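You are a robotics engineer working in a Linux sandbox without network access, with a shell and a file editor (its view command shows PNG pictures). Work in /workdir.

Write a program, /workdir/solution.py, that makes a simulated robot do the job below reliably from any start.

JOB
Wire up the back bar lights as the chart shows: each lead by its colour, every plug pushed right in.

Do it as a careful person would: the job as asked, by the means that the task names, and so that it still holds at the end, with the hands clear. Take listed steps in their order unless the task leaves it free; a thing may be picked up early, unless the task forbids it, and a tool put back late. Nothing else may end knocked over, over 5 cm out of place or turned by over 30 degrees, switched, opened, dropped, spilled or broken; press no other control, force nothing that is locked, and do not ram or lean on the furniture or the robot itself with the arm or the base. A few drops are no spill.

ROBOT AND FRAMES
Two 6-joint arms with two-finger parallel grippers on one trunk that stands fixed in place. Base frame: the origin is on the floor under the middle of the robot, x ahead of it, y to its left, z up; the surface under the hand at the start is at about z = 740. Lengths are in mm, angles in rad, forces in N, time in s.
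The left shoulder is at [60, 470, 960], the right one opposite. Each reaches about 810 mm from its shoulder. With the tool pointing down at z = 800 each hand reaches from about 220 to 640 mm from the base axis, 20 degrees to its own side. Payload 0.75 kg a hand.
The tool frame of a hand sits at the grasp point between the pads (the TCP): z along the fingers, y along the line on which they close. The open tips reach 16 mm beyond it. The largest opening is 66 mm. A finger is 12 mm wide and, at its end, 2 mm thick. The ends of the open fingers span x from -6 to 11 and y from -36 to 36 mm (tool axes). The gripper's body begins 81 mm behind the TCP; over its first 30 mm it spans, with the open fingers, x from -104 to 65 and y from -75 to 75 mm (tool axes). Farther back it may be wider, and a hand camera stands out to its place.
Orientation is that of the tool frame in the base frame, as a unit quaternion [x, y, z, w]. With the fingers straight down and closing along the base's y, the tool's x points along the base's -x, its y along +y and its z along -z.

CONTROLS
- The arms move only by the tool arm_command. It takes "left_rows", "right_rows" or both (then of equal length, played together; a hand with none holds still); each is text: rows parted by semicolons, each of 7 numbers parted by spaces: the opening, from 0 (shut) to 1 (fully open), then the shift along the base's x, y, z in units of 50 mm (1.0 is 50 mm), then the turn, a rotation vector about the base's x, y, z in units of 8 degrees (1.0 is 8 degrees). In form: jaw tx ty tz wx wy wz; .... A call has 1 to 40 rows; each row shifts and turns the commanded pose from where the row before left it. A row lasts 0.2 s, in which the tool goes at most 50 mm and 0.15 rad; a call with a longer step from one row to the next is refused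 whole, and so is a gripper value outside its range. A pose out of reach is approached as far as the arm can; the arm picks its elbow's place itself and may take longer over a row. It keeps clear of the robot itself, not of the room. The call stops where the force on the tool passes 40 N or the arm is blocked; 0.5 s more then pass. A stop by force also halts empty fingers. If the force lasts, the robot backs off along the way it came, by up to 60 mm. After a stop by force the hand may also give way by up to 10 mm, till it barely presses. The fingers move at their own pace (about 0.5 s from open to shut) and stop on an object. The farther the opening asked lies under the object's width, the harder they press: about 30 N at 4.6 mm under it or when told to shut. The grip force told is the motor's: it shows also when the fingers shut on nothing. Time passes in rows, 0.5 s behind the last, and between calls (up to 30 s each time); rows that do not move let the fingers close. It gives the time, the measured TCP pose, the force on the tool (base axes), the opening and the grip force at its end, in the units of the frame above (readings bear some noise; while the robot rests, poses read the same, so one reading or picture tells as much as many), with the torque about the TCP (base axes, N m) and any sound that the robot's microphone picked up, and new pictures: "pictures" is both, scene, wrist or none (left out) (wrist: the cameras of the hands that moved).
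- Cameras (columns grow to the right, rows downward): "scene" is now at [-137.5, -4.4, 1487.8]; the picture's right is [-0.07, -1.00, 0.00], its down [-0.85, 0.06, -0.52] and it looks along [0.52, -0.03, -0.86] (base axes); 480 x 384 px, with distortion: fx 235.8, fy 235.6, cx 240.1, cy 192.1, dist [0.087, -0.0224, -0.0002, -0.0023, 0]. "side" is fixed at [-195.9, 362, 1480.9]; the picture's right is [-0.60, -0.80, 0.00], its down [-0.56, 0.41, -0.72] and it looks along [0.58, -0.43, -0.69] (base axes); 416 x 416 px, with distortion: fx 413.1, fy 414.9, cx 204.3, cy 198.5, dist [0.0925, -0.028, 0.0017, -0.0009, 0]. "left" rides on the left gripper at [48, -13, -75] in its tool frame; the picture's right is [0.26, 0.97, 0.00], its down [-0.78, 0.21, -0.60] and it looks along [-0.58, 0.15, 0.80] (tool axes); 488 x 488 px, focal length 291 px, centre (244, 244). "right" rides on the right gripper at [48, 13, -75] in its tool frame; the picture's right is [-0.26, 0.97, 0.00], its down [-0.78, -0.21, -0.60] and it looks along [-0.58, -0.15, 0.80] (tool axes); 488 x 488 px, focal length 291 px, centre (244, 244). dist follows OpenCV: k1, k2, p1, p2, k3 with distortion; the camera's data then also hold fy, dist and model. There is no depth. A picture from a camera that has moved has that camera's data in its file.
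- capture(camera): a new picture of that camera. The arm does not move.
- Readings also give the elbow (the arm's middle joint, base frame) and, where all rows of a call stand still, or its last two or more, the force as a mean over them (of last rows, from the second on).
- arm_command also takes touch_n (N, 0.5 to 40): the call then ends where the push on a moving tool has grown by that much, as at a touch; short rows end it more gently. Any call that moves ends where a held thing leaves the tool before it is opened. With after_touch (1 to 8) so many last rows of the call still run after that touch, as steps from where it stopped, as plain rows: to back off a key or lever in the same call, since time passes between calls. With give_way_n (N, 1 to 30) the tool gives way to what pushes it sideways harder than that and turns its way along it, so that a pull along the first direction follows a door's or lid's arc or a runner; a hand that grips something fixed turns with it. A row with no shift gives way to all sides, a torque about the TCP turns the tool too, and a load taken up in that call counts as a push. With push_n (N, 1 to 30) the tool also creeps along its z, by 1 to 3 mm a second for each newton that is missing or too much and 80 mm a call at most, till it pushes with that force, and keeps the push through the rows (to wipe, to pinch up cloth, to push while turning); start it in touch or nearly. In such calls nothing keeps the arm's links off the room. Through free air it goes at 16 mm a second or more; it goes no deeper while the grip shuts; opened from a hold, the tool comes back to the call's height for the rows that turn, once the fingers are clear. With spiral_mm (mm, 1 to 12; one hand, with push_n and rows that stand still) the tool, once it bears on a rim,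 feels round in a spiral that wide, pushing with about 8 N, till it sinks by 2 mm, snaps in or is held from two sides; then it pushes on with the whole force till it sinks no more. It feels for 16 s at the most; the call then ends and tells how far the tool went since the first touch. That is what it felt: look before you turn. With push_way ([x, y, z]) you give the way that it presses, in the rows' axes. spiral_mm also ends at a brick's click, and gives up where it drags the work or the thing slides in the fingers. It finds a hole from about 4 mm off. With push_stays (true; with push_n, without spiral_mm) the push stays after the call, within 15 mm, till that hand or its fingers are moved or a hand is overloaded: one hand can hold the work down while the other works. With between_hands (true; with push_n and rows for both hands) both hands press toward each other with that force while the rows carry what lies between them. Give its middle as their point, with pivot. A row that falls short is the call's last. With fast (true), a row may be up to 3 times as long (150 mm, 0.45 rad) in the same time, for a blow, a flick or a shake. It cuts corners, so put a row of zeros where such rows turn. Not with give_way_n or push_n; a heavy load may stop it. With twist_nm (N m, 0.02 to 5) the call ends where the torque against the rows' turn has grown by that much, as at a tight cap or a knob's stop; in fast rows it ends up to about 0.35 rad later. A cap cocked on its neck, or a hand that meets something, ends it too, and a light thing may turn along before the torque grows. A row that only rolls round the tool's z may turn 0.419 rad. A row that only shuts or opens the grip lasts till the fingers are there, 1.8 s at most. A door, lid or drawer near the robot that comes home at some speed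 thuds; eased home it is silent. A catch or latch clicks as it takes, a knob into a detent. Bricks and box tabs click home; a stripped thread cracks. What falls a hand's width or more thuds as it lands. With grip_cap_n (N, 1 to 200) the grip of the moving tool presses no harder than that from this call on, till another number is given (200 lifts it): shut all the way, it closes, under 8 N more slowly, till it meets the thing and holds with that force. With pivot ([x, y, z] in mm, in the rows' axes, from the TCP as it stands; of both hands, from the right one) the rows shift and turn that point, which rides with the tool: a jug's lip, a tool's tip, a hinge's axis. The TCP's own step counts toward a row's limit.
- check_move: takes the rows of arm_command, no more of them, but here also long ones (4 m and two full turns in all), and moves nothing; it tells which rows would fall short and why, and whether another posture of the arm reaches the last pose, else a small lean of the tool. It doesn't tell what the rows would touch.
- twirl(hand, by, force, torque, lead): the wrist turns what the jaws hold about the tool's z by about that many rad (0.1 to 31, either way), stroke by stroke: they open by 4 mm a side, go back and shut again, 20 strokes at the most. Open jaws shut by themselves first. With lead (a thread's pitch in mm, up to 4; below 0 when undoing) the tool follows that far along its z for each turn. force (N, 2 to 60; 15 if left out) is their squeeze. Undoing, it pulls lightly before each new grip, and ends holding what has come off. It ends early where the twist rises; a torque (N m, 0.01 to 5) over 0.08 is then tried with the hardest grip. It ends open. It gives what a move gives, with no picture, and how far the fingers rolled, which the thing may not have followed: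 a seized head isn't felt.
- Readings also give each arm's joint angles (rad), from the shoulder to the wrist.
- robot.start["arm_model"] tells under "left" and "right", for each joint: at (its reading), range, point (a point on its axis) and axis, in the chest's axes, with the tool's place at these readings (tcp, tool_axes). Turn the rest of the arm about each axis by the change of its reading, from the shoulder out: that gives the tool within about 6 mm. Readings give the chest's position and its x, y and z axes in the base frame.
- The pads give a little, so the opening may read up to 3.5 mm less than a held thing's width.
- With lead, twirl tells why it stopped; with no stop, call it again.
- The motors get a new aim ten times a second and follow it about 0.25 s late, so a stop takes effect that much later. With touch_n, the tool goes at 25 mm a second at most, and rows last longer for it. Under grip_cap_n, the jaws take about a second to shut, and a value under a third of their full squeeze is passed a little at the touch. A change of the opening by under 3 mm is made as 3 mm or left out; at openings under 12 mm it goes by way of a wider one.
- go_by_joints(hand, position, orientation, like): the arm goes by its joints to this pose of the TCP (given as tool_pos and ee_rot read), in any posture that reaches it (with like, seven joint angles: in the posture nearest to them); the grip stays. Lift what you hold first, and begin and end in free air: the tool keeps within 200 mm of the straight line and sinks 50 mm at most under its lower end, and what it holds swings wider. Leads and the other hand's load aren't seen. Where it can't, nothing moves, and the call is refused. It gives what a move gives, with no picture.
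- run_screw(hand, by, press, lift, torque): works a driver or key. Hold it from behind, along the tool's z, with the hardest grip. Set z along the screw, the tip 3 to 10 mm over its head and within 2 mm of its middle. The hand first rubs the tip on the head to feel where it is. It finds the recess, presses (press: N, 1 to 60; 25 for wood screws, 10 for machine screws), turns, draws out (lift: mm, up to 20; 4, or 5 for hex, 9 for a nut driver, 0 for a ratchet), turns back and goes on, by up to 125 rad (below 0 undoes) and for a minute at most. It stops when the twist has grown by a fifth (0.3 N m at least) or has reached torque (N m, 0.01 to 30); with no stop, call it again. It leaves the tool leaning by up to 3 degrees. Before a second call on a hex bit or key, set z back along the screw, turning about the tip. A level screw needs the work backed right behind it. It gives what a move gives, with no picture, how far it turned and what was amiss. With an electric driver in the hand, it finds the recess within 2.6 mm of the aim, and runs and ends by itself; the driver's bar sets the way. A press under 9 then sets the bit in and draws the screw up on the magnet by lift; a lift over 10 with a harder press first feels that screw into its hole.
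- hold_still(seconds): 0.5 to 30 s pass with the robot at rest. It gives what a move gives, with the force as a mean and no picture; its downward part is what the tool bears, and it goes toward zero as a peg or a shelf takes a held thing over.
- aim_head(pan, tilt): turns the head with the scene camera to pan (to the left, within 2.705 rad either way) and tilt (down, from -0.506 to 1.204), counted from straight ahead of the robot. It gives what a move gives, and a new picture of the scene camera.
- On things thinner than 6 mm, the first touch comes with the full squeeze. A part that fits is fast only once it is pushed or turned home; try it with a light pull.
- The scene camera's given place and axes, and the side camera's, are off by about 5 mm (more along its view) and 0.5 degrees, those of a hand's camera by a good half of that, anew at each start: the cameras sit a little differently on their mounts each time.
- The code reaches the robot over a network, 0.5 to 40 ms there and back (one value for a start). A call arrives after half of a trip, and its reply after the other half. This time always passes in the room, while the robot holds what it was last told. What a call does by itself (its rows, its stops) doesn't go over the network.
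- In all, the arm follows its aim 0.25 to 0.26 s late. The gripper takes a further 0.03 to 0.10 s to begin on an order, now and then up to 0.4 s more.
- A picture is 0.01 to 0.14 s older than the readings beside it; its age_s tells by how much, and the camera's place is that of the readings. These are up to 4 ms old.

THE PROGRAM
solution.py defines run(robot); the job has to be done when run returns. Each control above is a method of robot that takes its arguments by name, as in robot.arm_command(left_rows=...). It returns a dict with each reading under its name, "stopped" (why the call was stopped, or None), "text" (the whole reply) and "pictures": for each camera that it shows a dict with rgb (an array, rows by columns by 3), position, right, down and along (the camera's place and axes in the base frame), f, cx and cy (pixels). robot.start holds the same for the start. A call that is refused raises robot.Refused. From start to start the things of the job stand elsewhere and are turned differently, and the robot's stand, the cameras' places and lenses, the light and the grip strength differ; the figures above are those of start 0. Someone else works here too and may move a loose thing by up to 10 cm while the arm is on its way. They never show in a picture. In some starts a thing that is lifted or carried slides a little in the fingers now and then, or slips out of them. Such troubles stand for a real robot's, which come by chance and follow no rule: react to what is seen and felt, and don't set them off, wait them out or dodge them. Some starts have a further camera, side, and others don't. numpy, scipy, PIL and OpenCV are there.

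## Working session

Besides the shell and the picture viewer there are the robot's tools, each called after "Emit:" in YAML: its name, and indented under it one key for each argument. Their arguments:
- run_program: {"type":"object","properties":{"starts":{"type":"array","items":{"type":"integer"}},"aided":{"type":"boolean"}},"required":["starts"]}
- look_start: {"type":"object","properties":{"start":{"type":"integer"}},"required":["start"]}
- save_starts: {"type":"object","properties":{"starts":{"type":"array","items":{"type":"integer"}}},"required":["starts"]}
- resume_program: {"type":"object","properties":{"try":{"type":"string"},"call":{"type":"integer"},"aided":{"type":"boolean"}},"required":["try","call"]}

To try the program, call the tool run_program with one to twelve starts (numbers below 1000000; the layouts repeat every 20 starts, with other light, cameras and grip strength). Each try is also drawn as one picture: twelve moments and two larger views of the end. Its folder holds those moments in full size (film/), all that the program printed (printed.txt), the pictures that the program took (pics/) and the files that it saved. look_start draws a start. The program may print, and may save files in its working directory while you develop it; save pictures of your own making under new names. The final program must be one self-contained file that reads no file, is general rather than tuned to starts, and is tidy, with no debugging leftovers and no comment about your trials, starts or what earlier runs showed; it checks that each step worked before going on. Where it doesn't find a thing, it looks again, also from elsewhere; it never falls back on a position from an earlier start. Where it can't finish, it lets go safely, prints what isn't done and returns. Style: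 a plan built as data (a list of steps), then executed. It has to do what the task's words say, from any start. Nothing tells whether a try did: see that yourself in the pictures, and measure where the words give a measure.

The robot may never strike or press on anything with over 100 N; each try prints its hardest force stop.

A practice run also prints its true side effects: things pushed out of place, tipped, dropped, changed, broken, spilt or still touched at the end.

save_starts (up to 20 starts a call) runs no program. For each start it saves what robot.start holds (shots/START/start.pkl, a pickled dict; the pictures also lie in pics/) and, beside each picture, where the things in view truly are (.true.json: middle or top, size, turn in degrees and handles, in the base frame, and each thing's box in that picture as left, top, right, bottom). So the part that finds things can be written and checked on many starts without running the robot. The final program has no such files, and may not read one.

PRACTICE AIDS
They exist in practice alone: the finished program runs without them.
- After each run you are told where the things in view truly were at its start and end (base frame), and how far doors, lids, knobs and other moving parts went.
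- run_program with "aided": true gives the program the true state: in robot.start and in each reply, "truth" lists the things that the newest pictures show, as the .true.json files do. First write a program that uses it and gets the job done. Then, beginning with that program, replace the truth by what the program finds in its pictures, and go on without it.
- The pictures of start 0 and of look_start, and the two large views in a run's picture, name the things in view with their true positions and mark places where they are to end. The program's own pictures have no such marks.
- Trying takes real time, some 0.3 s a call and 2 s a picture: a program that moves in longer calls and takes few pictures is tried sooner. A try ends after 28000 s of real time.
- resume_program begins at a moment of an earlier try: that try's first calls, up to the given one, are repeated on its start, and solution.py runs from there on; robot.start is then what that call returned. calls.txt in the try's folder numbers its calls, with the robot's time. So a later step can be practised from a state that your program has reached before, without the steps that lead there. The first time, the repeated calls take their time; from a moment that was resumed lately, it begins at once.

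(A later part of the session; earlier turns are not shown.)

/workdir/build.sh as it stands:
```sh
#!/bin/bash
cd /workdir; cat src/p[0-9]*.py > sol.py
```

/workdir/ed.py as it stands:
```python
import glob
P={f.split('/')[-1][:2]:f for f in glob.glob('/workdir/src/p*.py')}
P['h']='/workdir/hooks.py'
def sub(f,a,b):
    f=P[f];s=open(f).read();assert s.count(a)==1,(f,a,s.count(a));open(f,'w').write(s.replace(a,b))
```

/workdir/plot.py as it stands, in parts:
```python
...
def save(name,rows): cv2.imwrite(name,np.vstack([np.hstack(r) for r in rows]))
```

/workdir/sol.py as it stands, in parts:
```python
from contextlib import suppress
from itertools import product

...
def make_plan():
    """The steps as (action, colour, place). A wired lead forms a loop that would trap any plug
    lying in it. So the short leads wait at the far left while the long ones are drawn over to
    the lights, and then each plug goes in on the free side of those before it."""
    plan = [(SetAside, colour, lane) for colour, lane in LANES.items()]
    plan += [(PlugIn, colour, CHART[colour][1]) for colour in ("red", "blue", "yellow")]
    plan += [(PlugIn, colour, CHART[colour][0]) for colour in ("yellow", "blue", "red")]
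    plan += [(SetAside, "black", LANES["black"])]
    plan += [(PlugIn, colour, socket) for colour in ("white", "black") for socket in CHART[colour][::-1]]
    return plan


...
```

```bash
cd /workdir && cat src/p3_calibration.py
```

```text
# ---------------------------------------------------------------- where things truly are

# The hand camera's place in the left tool frame; the right one is its mirror image.
MOUNT = Pose([48.4, -12.85, -74.7], Rotation.from_matrix(np.array(
    [[0.256, 0.9667, 0], [-0.7758, 0.2054, -0.5966], [-0.5767, 0.1527, 0.8025]]).T).as_matrix())

# A finger in the tool frame, y counted outward from its pad.
FINGER = np.array([(9, 0, 16.1), (-0.8, 0, 16.1), (9, 2.4, 16.1), (-0.8, 2.4, 16.1),
                   (-20.9, 5.5, -40), (16.4, 17.4, -20), (28, 4.5, -40), (28, 22, -40),
                   (28, 8, -60), (30, 32, -62), (-30, 8.5, -70), (-30, 30, -70)])
FINGER_EDGES = [(0, 1, 0.2, 0.8), (1, 4, 0.05, 0.9), (2, 5, 0.05, 0.8)]


def finger_points(points, side, width):
    return (points + [0, width / 2, 0]) * [1, side, 1]


def edge_offsets(image, pixels, normals, reach):
    """How far along its normal each pixel lies from the best step from dark to light."""
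    steps = np.arange(-reach, reach + 0.1, 0.5)
    uv = (pixels[:, None] + normals[:, None] * steps[None, :, None]).astype(np.float32)
    profile = cv2.remap(image, uv, None, cv2.INTER_LINEAR)
    rise = profile[:, 2:] - profile[:, :-2]
    behind = np.maximum(np.arange(rise.shape[1]) - 4, 0)
    rise = rise * (np.maximum.accumulate(profile, 1)[:, behind] < 75)
    best = np.clip(rise.argmax(1), 1, rise.shape[1] - 2)
    a, b, c = (rise[np.arange(len(best)), best + k] for k in (-1, 0, 1))
    offsets = steps[best + 1] + 0.25 * (a - c) / np.minimum(a - 2 * b + c, -1e-6)
    return offsets, (b > 8) & (np.abs(offsets) < reach) & (np.abs(pixels - 244).max(1) < 240)


class Calibration:
    """A Kalman filter for the board's place and, for each arm, the errors of its joint
    readings and of its camera's mount. Hand pictures of the board and fingers feed it."""

    BOARD = slice(0, 3)
    SPREADS = {
        "offset": [0.012, 0.012, 0.012, 0.04, 0.04, 0.04],
        "sag": [0, 0.0015, 0.0025, 0.006, 0.006, 0.006],
        "play": [0, 0, 0, 0.003, 0.003, 0.003],
        "drift": [0.0012, 0.0012, 0.0015, 0.003, 0.003, 0.003],
        "mount": [2.8, 2.8, 2.8, 0.005, 0.005, 0.005],
    }

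    def __init__(self, chains, board):
        self.chains = chains
        spreads = [9.0, 9.0, 0.015]
        self.part = {}
        for hand in HANDS:
            for name, values in self.SPREADS.items():
                self.part[hand, name] = slice(len(spreads), len(spreads) + 6)
                spreads += values
        self.scale = np.array(spreads)
        self.x, self.P = np.zeros(len(spreads)), np.eye(len(spreads))
        self.first_board = board
        self.last_q = {}
        self.sightings = {hand: 0 for hand in HANDS}

    def value(self, hand, name):
        part = self.part[hand, name]
        return self.x[part] * self.scale[part]

    @property
    def board(self):
        dx, dy, yaw = self.x[self.BOARD] * self.scale[self.BOARD]
        return Pose(self.first_board.p + [dx, dy, 0], turn(EZ * yaw) @ self.first_board.R)

    def mount(self, hand):
        mirror = np.array([1, SIDE[hand], 1])
        error = self.value(hand, "mount")
        axes = mirror[:, None] * MOUNT.R * [SIDE[hand], 1, 1]
        return Pose(MOUNT.p * mirror + error[:3], turn(error[3:]) @ axes)

    def gains(self, hand, q):
        """How much each kind of error moves each joint in this posture."""
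        torques = self.chains[hand].weight_torques(q)
        kept = np.exp(-np.linalg.norm(q - self.last_q.get(hand, q)) / 0.6)
        return {"offset": 1.0, "sag": torques, "play": np.tanh(torques / 0.05), "drift": kept}

    def joint_errors(self, hand, q):
        return sum(gain * self.value(hand, name) for name, gain in self.gains(hand, q).items())

    def tool(self, hand, q):
        """Where the tool truly is when the joints read q."""
        return self.chains[hand].forward(q + self.joint_errors(hand, q))[0]

    def linearise(self, view, hand, q, points):
        """The pixels of points of the board, and their derivatives by the state."""
        tool, on_axes, axes = self.chains[hand].forward(q + self.joint_errors(hand, q))
        view.pose = camera = tool * self.mount(hand)
        board = self.board
        places = board.outer(points)
        moves = np.zeros((len(points), len(self.x), 3))
        moves[:, :2] = EX, EY
        moves[:, 2] = np.cross(EZ, places - board.p)
        by_joint = -np.cross(axes, places[:, None] - on_axes)
        for name, gain in self.gains(hand, q).items():
            moves[:, self.part[hand, name]] = by_joint * np.reshape(gain, (-1, 1))
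        moves[:, self.part[hand, "mount"]] = -np.concatenate(
            [np.tile(tool.R.T, (len(points), 1, 1)),
             np.cross(tool.R.T, (places - camera.p)[:, None])], 1)
        return view.project(places), view.derivative(places) @ moves.transpose(0, 2, 1) * self.scale

    def fit(self, prior, measure, rounds):
        """Moves the state from its prior to the best robust fit; gives the new covariance."""
        for tolerance in rounds:
            misses, slopes = measure()
            weights = 1 / (1 + (misses ** 2).sum(1) / tolerance ** 2) ** 2
            H = (slopes * np.sqrt(weights)[:, None, None]).reshape(-1, len(prior))
            r = (misses * np.sqrt(weights)[:, None]).ravel() + H @ (self.x - prior)
            gain = np.linalg.solve(H @ self.P @ H.T + np.eye(len(H)), H @ self.P).T
            self.x = prior + gain @ r
        P = self.P - gain @ H @ self.P
        return (P + P.T) / 2

    def see_fingers(self, view, hand, width):
        """Sets the camera's mount by the outline of the open fingers."""
        image = cv2.GaussianBlur(view.rgb.mean(2), (0, 0), 0.8)
        points, ahead, inside = [], [], []
        for side in (1, -1):
            corners = finger_points(FINGER, side, width)
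            for a, b, first, last in FINGER_EDGES:
                for share in np.linspace(first, last, 8):
                    points.append(corners[a] + (corners[b] - corners[a]) * share)
                    ahead.append(points[-1] + unit(corners[b] - corners[a]))
                    inside.append(finger_points(np.array([3, 2, 0]), side, width))
        points = np.array(points)
        prior, part = self.x.copy(), self.part[hand, "mount"]
        for reach in (22, 16, 12, 8, 5, 3, 3):
            view.pose = self.mount(hand)
            pixels = view.project(points)
            normals = unit(view.project(ahead) - pixels)[:, ::-1] * [1, -1]
            normals *= np.sign(((pixels - view.project(inside)) * normals).sum(1))[:, None]
            offsets, found = edge_offsets(image, pixels, normals, reach)
            edges = pixels + normals * offsets[:, None]

            def measure():
                view.pose = self.mount(hand)
                moves = np.zeros((len(points), len(prior), 3))
                moves[:, part] = -np.concatenate(
                    [np.tile(np.eye(3), (len(points), 1, 1)),
                     np.cross(np.eye(3), (points - view.pose.p)[:, None])], 1)
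                slopes = normals[:, None] @ view.derivative(points) @ moves.transpose(0, 2, 1)
                misses = ((edges - view.project(points)) * normals).sum(1, keepdims=True)
                return misses[found] / 0.5, slopes[found] * self.scale / 0.5

            if found.sum() < 12:
                break
            P = self.fit(prior, measure, [reach, reach / 2, reach / 2])
        if (found & (np.abs(offsets) < 0.8)).mean() < 0.75:
            self.x = prior
            return False
        self.P = P
        return True

    def move_on(self, hand, q):
        """Forgets the part of the joints' errors that held only in the last posture."""
        kept = min(self.gains(hand, q)["drift"], 0.985)
        part = self.part[hand, "drift"]
        self.x[part] *= kept
        self.P[part] *= kept
        self.P[:, part] *= kept
        self.P[part, part] += (1 - kept ** 2) * np.eye(6)
        self.last_q[hand] = q

    def match(self, view, hand, q, prior):
        """Fits the state, from where it stands, to the board's marks in a hand picture.
        Gives the names of those that fit and the new covariance."""
        grey = view.rgb.mean(2)
        middles = np.array([mark.middle for mark in MARKS])
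        P, fitting = self.P, []
        for _ in range(3):
            _, slopes = self.linearise(view, hand, q, middles)
            ranges = distance(self.board.outer(middles), view.pose.p)
            doubts = np.sqrt(np.einsum("nij,jk,nik->n", slopes, P, slopes)) * ranges / view.focal[0]
            found = [(mark, mark.find(view, grey, self.board, min(2.5 * doubt + 1.5, 30)))
                     for mark, doubt in zip(MARKS, doubts)]
            found = [(mark, *match) for mark, match in found if match is not None]
            if not found:
                return [], self.P
            seen, points, pixels, noise = map(np.array, zip(*found))

            def measure():
                expected, slopes = self.linearise(view, hand, q, points)
                return (pixels - expected) / noise[:, None], slopes / noise[:, None, None]

            P = self.fit(prior, measure, [300, 60, 20, 8, 4, 4])
            fitting = [mark.name for mark, miss in zip(seen, measure()[0]) if np.hypot(*miss) < 3]
            if doubts[np.argmin(ranges)] < 2.0 and len(fitting) == len(found):
                break
        return fitting, P

    def see_board(self, view, hand, q):
        """Sets a hand picture's pose by the board's marks in it, and tells how many fit.
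        Till an arm has seen the board, several errors of its wrist are tried."""
        self.move_on(hand, q)
        prior, known = self.x.copy(), self.sightings[hand] > 0
        errors = sorted(product((0, -1.6, 1.6), repeat=3), key=np.linalg.norm)
        for error in errors[:1 if known else None]:
            self.x = prior.copy()
            self.x[self.part[hand, "offset"]][3:] += error
            fitting, P = self.match(view, hand, q, prior)
            change = self.x - prior
            surprise = change @ np.linalg.solve(self.P + 1e-9 * np.eye(len(prior)), change)
            if len(fitting) > (0 if known else 3) and surprise < 12 * len(fitting):
                self.P = P
                self.sightings[hand] += 1
                break
        else:
            self.x, fitting = prior, []
        view.pose = self.tool(hand, q) * self.mount(hand)
        return len(fitting)

    def hide_fingers(self, view, hand, width):
        for side in (1, -1):
            view.hide(finger_points(FINGER, side, width), self.mount(hand))
```

```bash
cd /workdir && cat > /tmp/e.py <<'EOF'
from ed import *
sub('p9','''    lying in it. So the short leads wait at the far left while the long ones are drawn over to
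    the lights, and then each plug goes in on the free side of those before it."""''','''    lying in it. So the short leads wait at the far left while the long ones are drawn over to
    the lights. Then, from the lead that lies on top, each plug goes in on the free side of
    those before it."""''')
sub('p1','''from contextlib import suppress
''','''"""Wires up the back bar lights as their chart shows.

The hand cameras find the board by its printed labels, which also corrects the arms' readings.
Each plug is then found by its colour, gripped, lined up with its socket and pushed in till it
snaps home, and a picture checks that it is right in. Lengths are in mm, forces in N.
"""
from contextlib import suppress
''')
EOF
python3 /tmp/e.py; ./build.sh; cp sol.py solution.py; python3 -c "import solution; print(len(solution.make_plan()))"; rm -rf src_025; cp -r src src_025; md5sum solution.py
```

```text
13
806bba499f0fd49083acad155fe09eef  solution.py
```

Emit:
run_program:
  starts: [205,226,247,270,291,313,335,356,377,381]

```text
start 205: the program ran to its end; ended at 632 s after 311 calls; force stops 4, the hardest at 40 N; side effects: none; picture: runs/025_start205/film.png
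truly, at the start (base frame, mm): black lead middle [421.0, 163.0, 743.0]; black plug middle [382.0, 294.0, 746.0], turned 16.0 degrees; black plug middle [461.0, 32.0, 746.0], turned 16.0 degrees; white lead middle [448.0, -195.0, 745.0]; white plug middle [465.0, -59.0, 746.0], turned 173.0 degrees; white plug middle [428.0, -330.0, 747.0], turned -176.0 degrees; red lead middle [453.0, 62.0, 743.0]; red plug middle [509.0, 292.0, 746.0], turned -21.0 degrees; red plug middle [395.0, -167.0, 746.0], turned -4.0 degrees; blue lead middle [419.0, -208.0, 748.0]; blue plug middle [378.0, 43.0, 746.0], turned 178.0 degrees; blue plug middle [464.0, -458.0, 746.0], turned -173.0 degrees; yellow lead middle [332.0, -91.0, 743.0]; yellow plug middle [345.0, 105.0, 746.0], turned -178.0 degrees; yellow plug middle [318.0, -288.0, 746.0], turned 27.0 degrees
truly, at the end (base frame, mm): black lead middle [458.0, 213.0, 763.0]; black plug middle [532.0, 260.0, 771.0], turned -68.0 degrees; black plug middle [532.0, 171.0, 770.0], turned 93.0 degrees; white lead middle [458.0, 75.0, 761.0]; white plug middle [532.0, 119.0, 770.0], turned -117.0 degrees; white plug middle [532.0, 34.0, 770.0], turned 91.0 degrees; red lead middle [429.0, -158.0, 753.0]; red plug middle [532.0, -13.0, 770.0], turned -87.0 degrees; red plug middle [531.0, -300.0, 770.0], turned 127.0 degrees; blue lead middle [430.0, -232.0, 752.0]; blue plug middle [531.0, -59.0, 770.0], turned -68.0 degrees; blue plug middle [531.0, -400.0, 770.0], turned 86.0 degrees; yellow lead middle [429.0, -157.0, 755.0]; yellow plug middle [532.0, -104.0, 770.0], turned 92.0 degrees; yellow plug middle [532.0, -200.0, 770.0], turned -171.0 degrees
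Every plug is right in.

start 226: the program ran to its end; ended at 638 s after 318 calls; force stops 0; side effects: none; picture: runs/025_start226/film.png
truly, at the start (base frame, mm): black lead middle [420.0, 195.0, 743.0]; black plug middle [451.0, 329.0, 746.0], turned -14.0 degrees; black plug middle [389.0, 62.0, 746.0], turned -13.0 degrees; white lead middle [394.0, -214.0, 743.0]; white plug middle [443.0, -86.0, 746.0], turned -21.0 degrees; white plug middle [347.0, -342.0, 746.0], turned -20.0 degrees; red lead middle [331.0, 63.0, 743.0]; red plug middle [325.0, 300.0, 746.0], turned -149.0 degrees; red plug middle [336.0, -174.0, 746.0], turned 14.0 degrees; blue lead middle [306.0, -97.0, 743.0]; blue plug middle [387.0, 142.0, 746.0], turned 147.0 degrees; blue plug middle [265.0, -351.0, 746.0], turned 10.0 degrees; yellow lead middle [259.0, 73.0, 743.0]; yellow plug middle [258.0, 270.0, 746.0], turned -174.0 degrees; yellow plug middle [259.0, -124.0, 746.0], turned 31.0 degrees; wiring chart middle [785.0, 74.0, 873.0], turned -106.0 degrees
truly, at the end (base frame, mm): black lead middle [408.0, 262.0, 764.0]; black plug middle [481.0, 310.0, 771.0], turned 83.0 degrees; black plug middle [482.0, 221.0, 770.0], turned -90.0 degrees; white lead middle [408.0, 124.0, 760.0]; white plug middle [482.0, 169.0, 770.0], turned 93.0 degrees; white plug middle [481.0, 84.0, 769.0], turned 126.0 degrees; red lead middle [381.0, -99.0, 752.0]; red plug middle [482.0, 38.0, 770.0], turned 90.0 degrees; red plug middle [481.0, -250.0, 770.0], turned 92.0 degrees; blue lead middle [378.0, -180.0, 752.0]; blue plug middle [482.0, -8.0, 770.0], turned -94.0 degrees; blue plug middle [481.0, -350.0, 770.0], turned 90.0 degrees; yellow lead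 middle [378.0, -106.0, 755.0]; yellow plug middle [481.0, -54.0, 769.0], turned 97.0 degrees; yellow plug middle [482.0, -150.0, 770.0], turned -95.0 degrees
Every plug is right in.

start 247: the program ran to its end; ended at 674 s after 333 calls; force stops 0; side effects: none; picture: runs/025_start247/film.png
truly, at the start (base frame, mm): black lead middle [345.0, 130.0, 743.0]; black plug middle [351.0, 267.0, 746.0], turned -3.0 degrees; black plug middle [341.0, -6.0, 746.0], turned -1.0 degrees; white lead middle [342.0, -228.0, 743.0]; white plug middle [391.0, -100.0, 746.0], turned -22.0 degrees; white plug middle [293.0, -355.0, 746.0], turned -20.0 degrees; red lead middle [409.0, -61.0, 743.0]; red plug middle [410.0, 176.0, 746.0], turned -4.0 degrees; red plug middle [407.0, -298.0, 746.0], turned 2.0 degrees; blue lead middle [272.0, 85.0, 743.0]; blue plug middle [274.0, 341.0, 746.0], turned -174.0 degrees; blue plug middle [270.0, -172.0, 746.0], turned 12.0 degrees; yellow lead middle [216.0, -19.0, 743.0]; yellow plug middle [224.0, 177.0, 746.0], turned -177.0 degrees; yellow plug middle [207.0, -216.0, 746.0], turned 28.0 degrees
truly, at the end (base frame, mm): black lead middle [358.0, 263.0, 763.0]; black plug middle [432.0, 310.0, 770.0], turned -87.0 degrees; black plug middle [432.0, 221.0, 770.0], turned -66.0 degrees; white lead middle [358.0, 124.0, 761.0]; white plug middle [432.0, 169.0, 770.0], turned 92.0 degrees; white plug middle [432.0, 84.0, 770.0], turned 105.0 degrees; red lead middle [329.0, -107.0, 752.0]; red plug middle [432.0, 38.0, 770.0], turned -122.0 degrees; red plug middle [432.0, -250.0, 770.0], turned 91.0 degrees; blue lead middle [327.0, -180.0, 755.0]; blue plug middle [432.0, -8.0, 770.0],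 turned 88.0 degrees; blue plug middle [431.0, -350.0, 770.0], turned 89.0 degrees; yellow lead middle [329.0, -108.0, 755.0]; yellow plug middle [432.0, -54.0, 770.0], turned 93.0 degrees; yellow plug middle [432.0, -150.0, 770.0], turned -91.0 degrees
Every plug is right in.

start 270: the program ran to its end; ended at 679 s after 336 calls; force stops 4, the hardest at 40 N; side effects: none; picture: runs/025_start270/film.png
truly, at the start (base frame, mm): black lead middle [476.0, 198.0, 743.0]; black plug middle [507.0, 332.0, 746.0], turned -13.0 degrees; black plug middle [446.0, 65.0, 746.0], turned -12.0 degrees; white lead middle [465.0, -206.0, 743.0]; white plug middle [461.0, -69.0, 746.0], turned 1.0 degrees; white plug middle [470.0, -342.0, 746.0], turned 2.0 degrees; red lead middle [413.0, -45.0, 744.0]; red plug middle [400.0, 191.0, 747.0], turned 17.0 degrees; red plug middle [420.0, -282.0, 746.0], turned 2.0 degrees; blue lead middle [400.0, 90.0, 743.0]; blue plug middle [429.0, 344.0, 746.0], turned 179.0 degrees; blue plug middle [370.0, -165.0, 746.0], turned 131.0 degrees; yellow lead middle [392.0, 147.0, 744.0]; yellow plug middle [389.0, 343.0, 746.0], turned 180.0 degrees; yellow plug middle [413.0, -48.0, 750.0], turned 179.0 degrees
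truly, at the end (base frame, mm): black lead middle [458.0, 313.0, 762.0]; black plug middle [532.0, 360.0, 770.0], turned 89.0 degrees; black plug middle [532.0, 271.0, 770.0], turned 94.0 degrees; white lead middle [458.0, 174.0, 761.0]; white plug middle [532.0, 219.0, 770.0], turned 90.0 degrees; white plug middle [532.0, 134.0, 769.0], turned 142.0 degrees; red lead middle [429.0, -61.0, 754.0]; red plug middle [532.0, 88.0, 770.0], turned 79.0 degrees; red plug middle [531.0, -200.0, 770.0], turned 93.0 degrees; blue lead middle [429.0, -129.0, 752.0]; blue plug middle [532.0, 42.0, 770.0], turned 90.0 degrees; blue plug middle [532.0, -300.0, 770.0], turned -99.0 degrees; yellow lead middle [428.0, -56.0, 756.0]; yellow plug middle [532.0, -4.0, 770.0], turned 90.0 degrees; yellow plug middle [532.0, -100.0, 770.0], turned -123.0 degrees
Every plug is right in.

start 291: the program ran to its end; ended at 594 s after 304 calls; force stops 1, the hardest at 40 N; side effects: none; picture: runs/025_start291/film.png
truly, at the start (base frame, mm): black lead middle [288.0, 196.0, 743.0]; black plug middle [280.0, 333.0, 746.0], turned 3.0 degrees; black plug middle [297.0, 60.0, 746.0], turned 4.0 degrees; white lead middle [370.0, -234.0, 743.0]; white plug middle [408.0, -102.0, 746.0], turned -16.0 degrees; white plug middle [334.0, -365.0, 746.0], turned -15.0 degrees; red lead middle [334.0, 30.0, 743.0]; red plug middle [343.0, 266.0, 746.0], turned -6.0 degrees; red plug middle [325.0, -207.0, 746.0], turned 0.0 degrees; blue lead middle [240.0, 41.0, 743.0]; blue plug middle [214.0, 296.0, 746.0], turned 6.0 degrees; blue plug middle [271.0, -212.0, 746.0], turned -1.0 degrees; yellow lead middle [234.0, 5.0, 744.0]; yellow plug middle [254.0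, 200.0, 746.0], turned -2.0 degrees; yellow plug middle [238.0, -188.0, 746.0], turned 11.0 degrees
truly, at the end (base frame, mm): black lead middle [358.0, 263.0, 763.0]; black plug middle [431.0, 310.0, 771.0], turned -60.0 degrees; black plug middle [432.0, 221.0, 770.0], turned -103.0 degrees; white lead middle [358.0, 124.0, 761.0]; white plug middle [432.0, 169.0, 770.0], turned -101.0 degrees; white plug middle [432.0, 84.0, 770.0], turned 91.0 degrees; red lead middle [329.0, -107.0, 753.0]; red plug middle [432.0, 38.0, 770.0], turned 92.0 degrees; red plug middle [432.0, -250.0, 770.0], turned 92.0 degrees; blue lead middle [328.0, -179.0, 756.0]; blue plug middle [432.0, -8.0, 770.0], turned 107.0 degrees; blue plug middle [431.0, -350.0, 770.0], turned 90.0 degrees; yellow lead middle [328.0, -105.0, 756.0]; yellow plug middle [431.0, -53.0, 770.0], turned 88.0 degrees; yellow plug middle [432.0, -150.0, 770.0], turned -90.0 degrees
Every plug is right in.

start 313: the program ran to its end; ended at 664 s after 327 calls; force stops 0; side effects: none; picture: runs/025_start313/film.png
truly, at the start (base frame, mm): black lead middle [400.0, 202.0, 743.0]; black plug middle [387.0, 339.0, 746.0], turned 5.0 degrees; black plug middle [413.0, 66.0, 746.0], turned 6.0 degrees; white lead middle [340.0, -223.0, 743.0]; white plug middle [339.0, -86.0, 746.0], turned 0.0 degrees; white plug middle [343.0, -360.0, 746.0], turned 1.0 degrees; red lead middle [298.0, 75.0, 743.0]; red plug middle [296.0, 312.0, 746.0], turned -3.0 degrees; red plug middle [301.0, -162.0, 746.0], turned 3.0 degrees; blue lead middle [250.0, 81.0, 743.0]; blue plug middle [228.0, 337.0, 746.0], turned 2.0 degrees; blue plug middle [269.0, -175.0, 746.0], turned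 13.0 degrees; yellow lead middle [224.0, 28.0, 743.0]; yellow plug middle [224.0, -168.0, 746.0], turned 178.0 degrees; wiring chart middle [722.0, 108.0, 873.0], turned -74.0 degrees
truly, at the end (base frame, mm): black lead middle [359.0, 264.0, 761.0]; black plug middle [432.0, 310.0, 770.0], turned -94.0 degrees; black plug middle [432.0, 221.0, 770.0], turned -172.0 degrees; white lead middle [358.0, 124.0, 760.0]; red lead middle [330.0, -103.0, 752.0]; blue lead middle [329.0, -181.0, 753.0]; blue plug middle [432.0, -350.0, 770.0], turned 91.0 degrees; yellow lead middle [328.0, -106.0, 757.0]
Every plug is right in.

start 335: the program ran to its end; ended at 658 s after 328 calls; force stops 0; side effects: none; picture: runs/025_start335/film.png
truly, at the start (base frame, mm): black lead middle [454.0, 185.0, 743.0]; black plug middle [458.0, 322.0, 746.0], turned -2.0 degrees; black plug middle [450.0, 48.0, 746.0], turned -1.0 degrees; white lead middle [400.0, -148.0, 745.0]; white plug middle [430.0, -15.0, 746.0], turned -17.0 degrees; white plug middle [387.0, -284.0, 746.0], turned -6.0 degrees; red lead middle [401.0, 1.0, 743.0]; red plug middle [366.0, 235.0, 746.0], turned 7.0 degrees; red plug middle [433.0, -233.0, 746.0], turned 2.0 degrees; blue lead middle [334.0, 111.0, 744.0]; blue plug middle [333.0, 367.0, 746.0], turned 177.0 degrees; blue plug middle [332.0, -145.0, 746.0], turned 179.0 degrees; yellow lead middle [337.0, 197.0, 743.0]; yellow plug middle [387.0, 387.0, 746.0], turned 171.0 degrees; yellow plug middle [288.0, 7.0, 746.0], turned -7.0 degrees
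truly, at the end (base frame, mm): black lead middle [408.0, 363.0, 763.0]; black plug middle [482.0, 409.0, 771.0], turned 11.0 degrees; black plug middle [482.0, 321.0, 770.0], turned -91.0 degrees; white lead middle [408.0, 224.0, 761.0]; white plug middle [482.0, 269.0, 770.0], turned -99.0 degrees; white plug middle [482.0, 184.0, 770.0], turned 93.0 degrees; red lead middle [380.0, -7.0, 753.0]; red plug middle [482.0, 138.0, 770.0], turned 86.0 degrees; red plug middle [482.0, -150.0, 770.0], turned 111.0 degrees; blue lead middle [378.0, -81.0, 754.0]; blue plug middle [481.0, 91.0, 771.0], turned 81.0 degrees; blue plug middle [482.0, -250.0, 770.0], turned -102.0 degrees; yellow lead middle [380.0, 3.0, 756.0]; yellow plug middle [482.0, 46.0, 770.0], turned 91.0 degrees; yellow plug middle [482.0, -50.0, 770.0], turned -92.0 degrees
Every plug is right in.

start 356: the program ran to its end; ended at 632 s after 309 calls; force stops 1, the hardest at 40 N; side effects: none; picture: runs/025_start356/film.png
truly, at the start (base frame, mm): black lead middle [450.0, 332.0, 743.0]; black plug middle [444.0, 469.0, 746.0], turned 2.0 degrees; black plug middle [457.0, 196.0, 746.0], turned 3.0 degrees; white lead middle [459.0, -89.0, 743.0]; white plug middle [478.0, 46.0, 746.0], turned -8.0 degrees; white plug middle [441.0, -225.0, 746.0], turned -7.0 degrees; red lead middle [413.0, 121.0, 743.0]; red plug middle [405.0, 357.0, 746.0], turned -2.0 degrees; red plug middle [420.0, -116.0, 746.0], turned 4.0 degrees; blue lead middle [352.0, 12.0, 743.0]; blue plug middle [380.0, 267.0, 746.0], turned -29.0 degrees; blue plug middle [324.0, -244.0, 746.0], turned 3.0 degrees; yellow lead middle [325.0, 165.0, 744.0]; yellow plug middle [325.0,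 361.0, 746.0], turned -178.0 degrees; yellow plug middle [278.0, -23.0, 746.0], turned 156.0 degrees
truly, at the end (base frame, mm): black lead middle [459.0, 363.0, 761.0]; black plug middle [532.0, 410.0, 770.0], turned 93.0 degrees; black plug middle [532.0, 321.0, 770.0], turned -117.0 degrees; white lead middle [458.0, 225.0, 761.0]; white plug middle [532.0, 269.0, 770.0], turned -124.0 degrees; white plug middle [532.0, 184.0, 770.0], turned 164.0 degrees; red lead middle [429.0, -5.0, 753.0]; red plug middle [532.0, 138.0, 770.0], turned 84.0 degrees; red plug middle [531.0, -150.0, 770.0], turned -92.0 degrees; blue lead middle [428.0, -80.0, 756.0]; blue plug middle [532.0, 92.0, 770.0], turned 89.0 degrees; blue plug middle [532.0, -250.0, 770.0], turned 98.0 degrees; yellow lead middle [428.0, -6.0, 757.0]; yellow plug middle [532.0, 46.0, 770.0], turned 90.0 degrees; yellow plug middle [532.0, -51.0, 770.0], turned -89.0 degrees
Every plug is right in.

start 377: the program ran to its end; ended at 694 s after 336 calls; force stops 0; side effects: none; picture: runs/025_start377/film.png
truly, at the start (base frame, mm): black lead middle [430.0, 122.0, 743.0]; black plug middle [448.0, 258.0, 746.0], turned -8.0 degrees; black plug middle [413.0, -13.0, 746.0], turned -7.0 degrees; white lead middle [409.0, -223.0, 743.0]; white plug middle [426.0, -88.0, 746.0], turned -7.0 degrees; white plug middle [394.0, -359.0, 746.0], turned -6.0 degrees; red lead middle [342.0, 53.0, 743.0]; red plug middle [327.0, 289.0, 746.0], turned 0.0 degrees; red plug middle [357.0, -183.0, 746.0], turned 6.0 degrees; blue lead middle [368.0, -17.0, 743.0]; blue plug middle [363.0, 240.0, 746.0], turned -171.0 degrees; blue plug middle [373.0, -273.0, 746.0], turned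 12.0 degrees; yellow lead middle [281.0, -35.0, 743.0]; yellow plug middle [279.0, 162.0, 746.0], turned -174.0 degrees; yellow plug middle [283.0, -231.0, 746.0], turned 32.0 degrees
truly, at the end (base frame, mm): black lead middle [408.0, 213.0, 763.0]; black plug middle [482.0, 260.0, 770.0], turned -67.0 degrees; black plug middle [482.0, 171.0, 770.0], turned 88.0 degrees; white lead middle [408.0, 74.0, 760.0]; white plug middle [482.0, 119.0, 770.0], turned -96.0 degrees; white plug middle [481.0, 34.0, 769.0], turned 93.0 degrees; red lead middle [379.0, -159.0, 753.0]; red plug middle [482.0, -13.0, 770.0], turned -87.0 degrees; red plug middle [482.0, -300.0, 770.0], turned 92.0 degrees; blue lead middle [379.0, -229.0, 751.0]; blue plug middle [482.0, -58.0, 770.0], turned 96.0 degrees; blue plug middle [482.0, -400.0, 770.0], turned 93.0 degrees; yellow lead middle [379.0, -156.0, 755.0]; yellow plug middle [482.0, -104.0, 770.0], turned 92.0 degrees; yellow plug middle [482.0, -200.0, 770.0], turned 102.0 degrees
Every plug is right in.

start 381: the program ran to its end; ended at 636 s after 315 calls; force stops 0; side effects: none; picture: runs/025_start381/film.png
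truly, at the start (base frame, mm): black lead middle [360.0, 198.0, 743.0]; black plug middle [372.0, 334.0, 746.0], turned -6.0 degrees; black plug middle [348.0, 62.0, 746.0], turned -4.0 degrees; white lead middle [360.0, -248.0, 743.0]; white plug middle [364.0, -111.0, 746.0], turned -2.0 degrees; white plug middle [358.0, -384.0, 746.0], turned -1.0 degrees; red lead middle [324.0, -89.0, 743.0]; red plug middle [327.0, 148.0, 746.0], turned -17.0 degrees; red plug middle [321.0, -325.0, 746.0], turned 50.0 degrees; blue lead middle [293.0, -1.0, 743.0]; blue plug middle [281.0, 255.0, 746.0], turned -175.0 degrees; blue plug middle [258.0, -251.0, 746.0], turned 157.0 degrees; yellow lead middle [223.0, 112.0, 743.0]; yellow plug middle [234.0, 308.0, 746.0], turned -177.0 degrees; yellow plug middle [213.0, -85.0, 746.0], turned 28.0 degrees
truly, at the end (base frame, mm): black lead middle [358.0, 263.0, 764.0]; black plug middle [432.0, 309.0, 771.0], turned -81.0 degrees; black plug middle [432.0, 221.0, 770.0], turned 84.0 degrees; white lead middle [358.0, 124.0, 760.0]; white plug middle [432.0, 169.0, 769.0], turned 95.0 degrees; white plug middle [432.0, 84.0, 769.0], turned 106.0 degrees; red lead middle [329.0, -105.0, 752.0]; red plug middle [432.0, 38.0, 770.0], turned 93.0 degrees; red plug middle [432.0, -250.0, 770.0], turned 92.0 degrees; blue lead middle [329.0, -180.0, 755.0]; blue plug middle [432.0, -8.0, 770.0], turned 84.0 degrees; blue plug middle [432.0, -350.0, 770.0], turned 92.0 degrees; yellow lead middle [329.0, -106.0, 754.0]; yellow plug middle [431.0, -54.0, 769.0], turned 102.0 degrees; yellow plug middle [432.0, -150.0, 770.0], turned 94.0 degrees
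Every plug is right in.
```

```bash
cd /workdir; md5sum solution.py sol.py; wc solution.py; ls runs | tail -20; ls runs/025_start313; ls runs/025_start313/film; ls runs/025_start313/pics | tail -8
```

```text
806bba499f0fd49083acad155fe09eef  solution.py
806bba499f0fd49083acad155fe09eef  sol.py
 1984 11971 95761 solution.py
024_start120
024_start122
024_start123
024_start124
024_start128
024_start129
024_start132
024_start134
024_start138
024_start139
025_start205
025_start226
025_start247
025_start270
025_start291
025_start313
025_start335
025_start356
025_start377
025_start381
calls.txt
film
film.png
pics
printed.txt
solution.py
00_0s.png
01_27s.png
02_65s.png
03_91s.png
04_121s.png
05_150s.png
06_216s.png
07_276s.png
08_341s.png
09_424s.png
10_583s.png
11_664s.png
371_left.json
371_left.png
372_left.json
372_left.png
373_left.json
373_left.png
374_left.json
374_left.png
```

View /workdir/runs/025_start313/film.png

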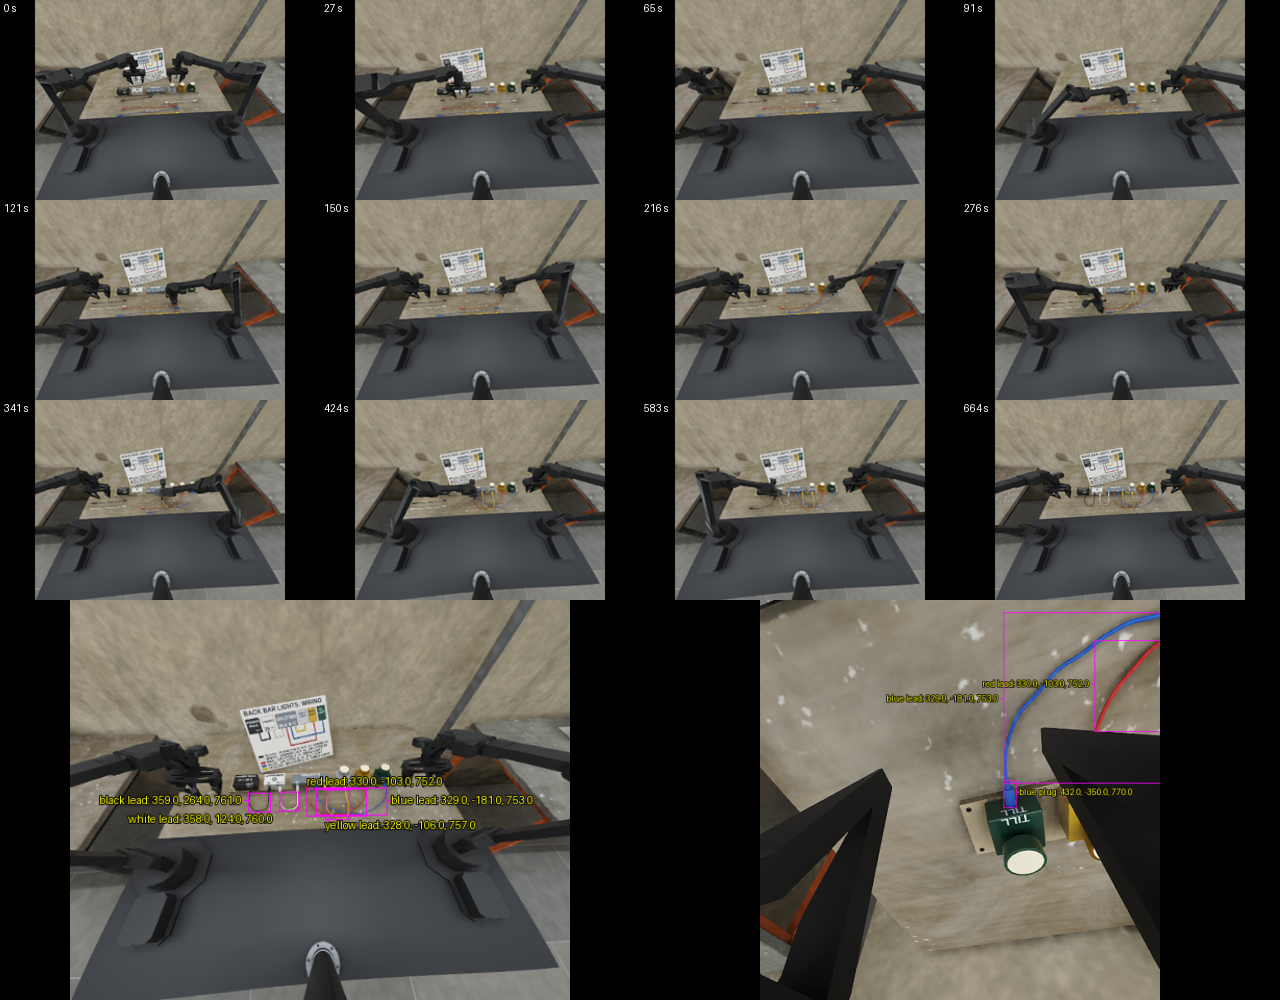

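```bash
cd /workdir; cat runs/025_start313/printed.txt | tail -30; ls runs/025_start313/pics/*.png | tail -16; tail -25 runs/025_start313/calls.txt | cut -c1-200
```

```text
Every plug is right in.
runs/025_start313/pics/339_left.png
runs/025_start313/pics/340_left.png
runs/025_start313/pics/344_left.png
runs/025_start313/pics/346_left.png
runs/025_start313/pics/347_left.png
runs/025_start313/pics/361_left.png
runs/025_start313/pics/363_right.png
runs/025_start313/pics/364_right.png
runs/025_start313/pics/365_right.png
runs/025_start313/pics/366_right.png
runs/025_start313/pics/367_right.png
runs/025_start313/pics/370_left.png
runs/025_start313/pics/371_left.png
runs/025_start313/pics/372_left.png
runs/025_start313/pics/373_left.png
runs/025_start313/pics/374_left.png
303 626.7 s arm_command
304 627.7 s arm_command
305 628.6 s arm_command
306 629.5 s arm_command
307 630.5 s arm_command
308 631.4 s arm_command
309 632.4 s arm_command
310 633.3 s arm_command
311 634.2 s arm_command
312 635.6 s arm_command
313 637.5 s arm_command
314 639.1 s arm_command
315 641.3 s arm_command
316 643.0 s arm_command
317 644.6 s arm_command
318 646.2 s arm_command
319 648.1 s arm_command
320 649.5 s arm_command
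321 652.9 s arm_command
322 655.9 s arm_command
323 657.3 s arm_command
324 659.1 s arm_command
325 660.5 s arm_command
326 662.1 s arm_command
327 663.9 s arm_command
```

```bash
cd /workdir; python3 -c "
from PIL import Image
n=['363_right','364_right','365_right','366_right','367_right','370_left','371_left','372_left','373_left','374_left']
W=Image.new('RGB',(488*4,488*3))
for i,k in enumerate(n):
    W.paste(Image.open(f'runs/025_start313/pics/{k}.png').convert('RGB').rotate(180),((i%4)*488,(i//4)*488))
W.paste(Image.open('runs/025_start313/film/11_664s.png').convert('RGB').resize((610,488)),(976,976))
W.save('/tmp/end313.png')
"
```

```text
(no output)
```

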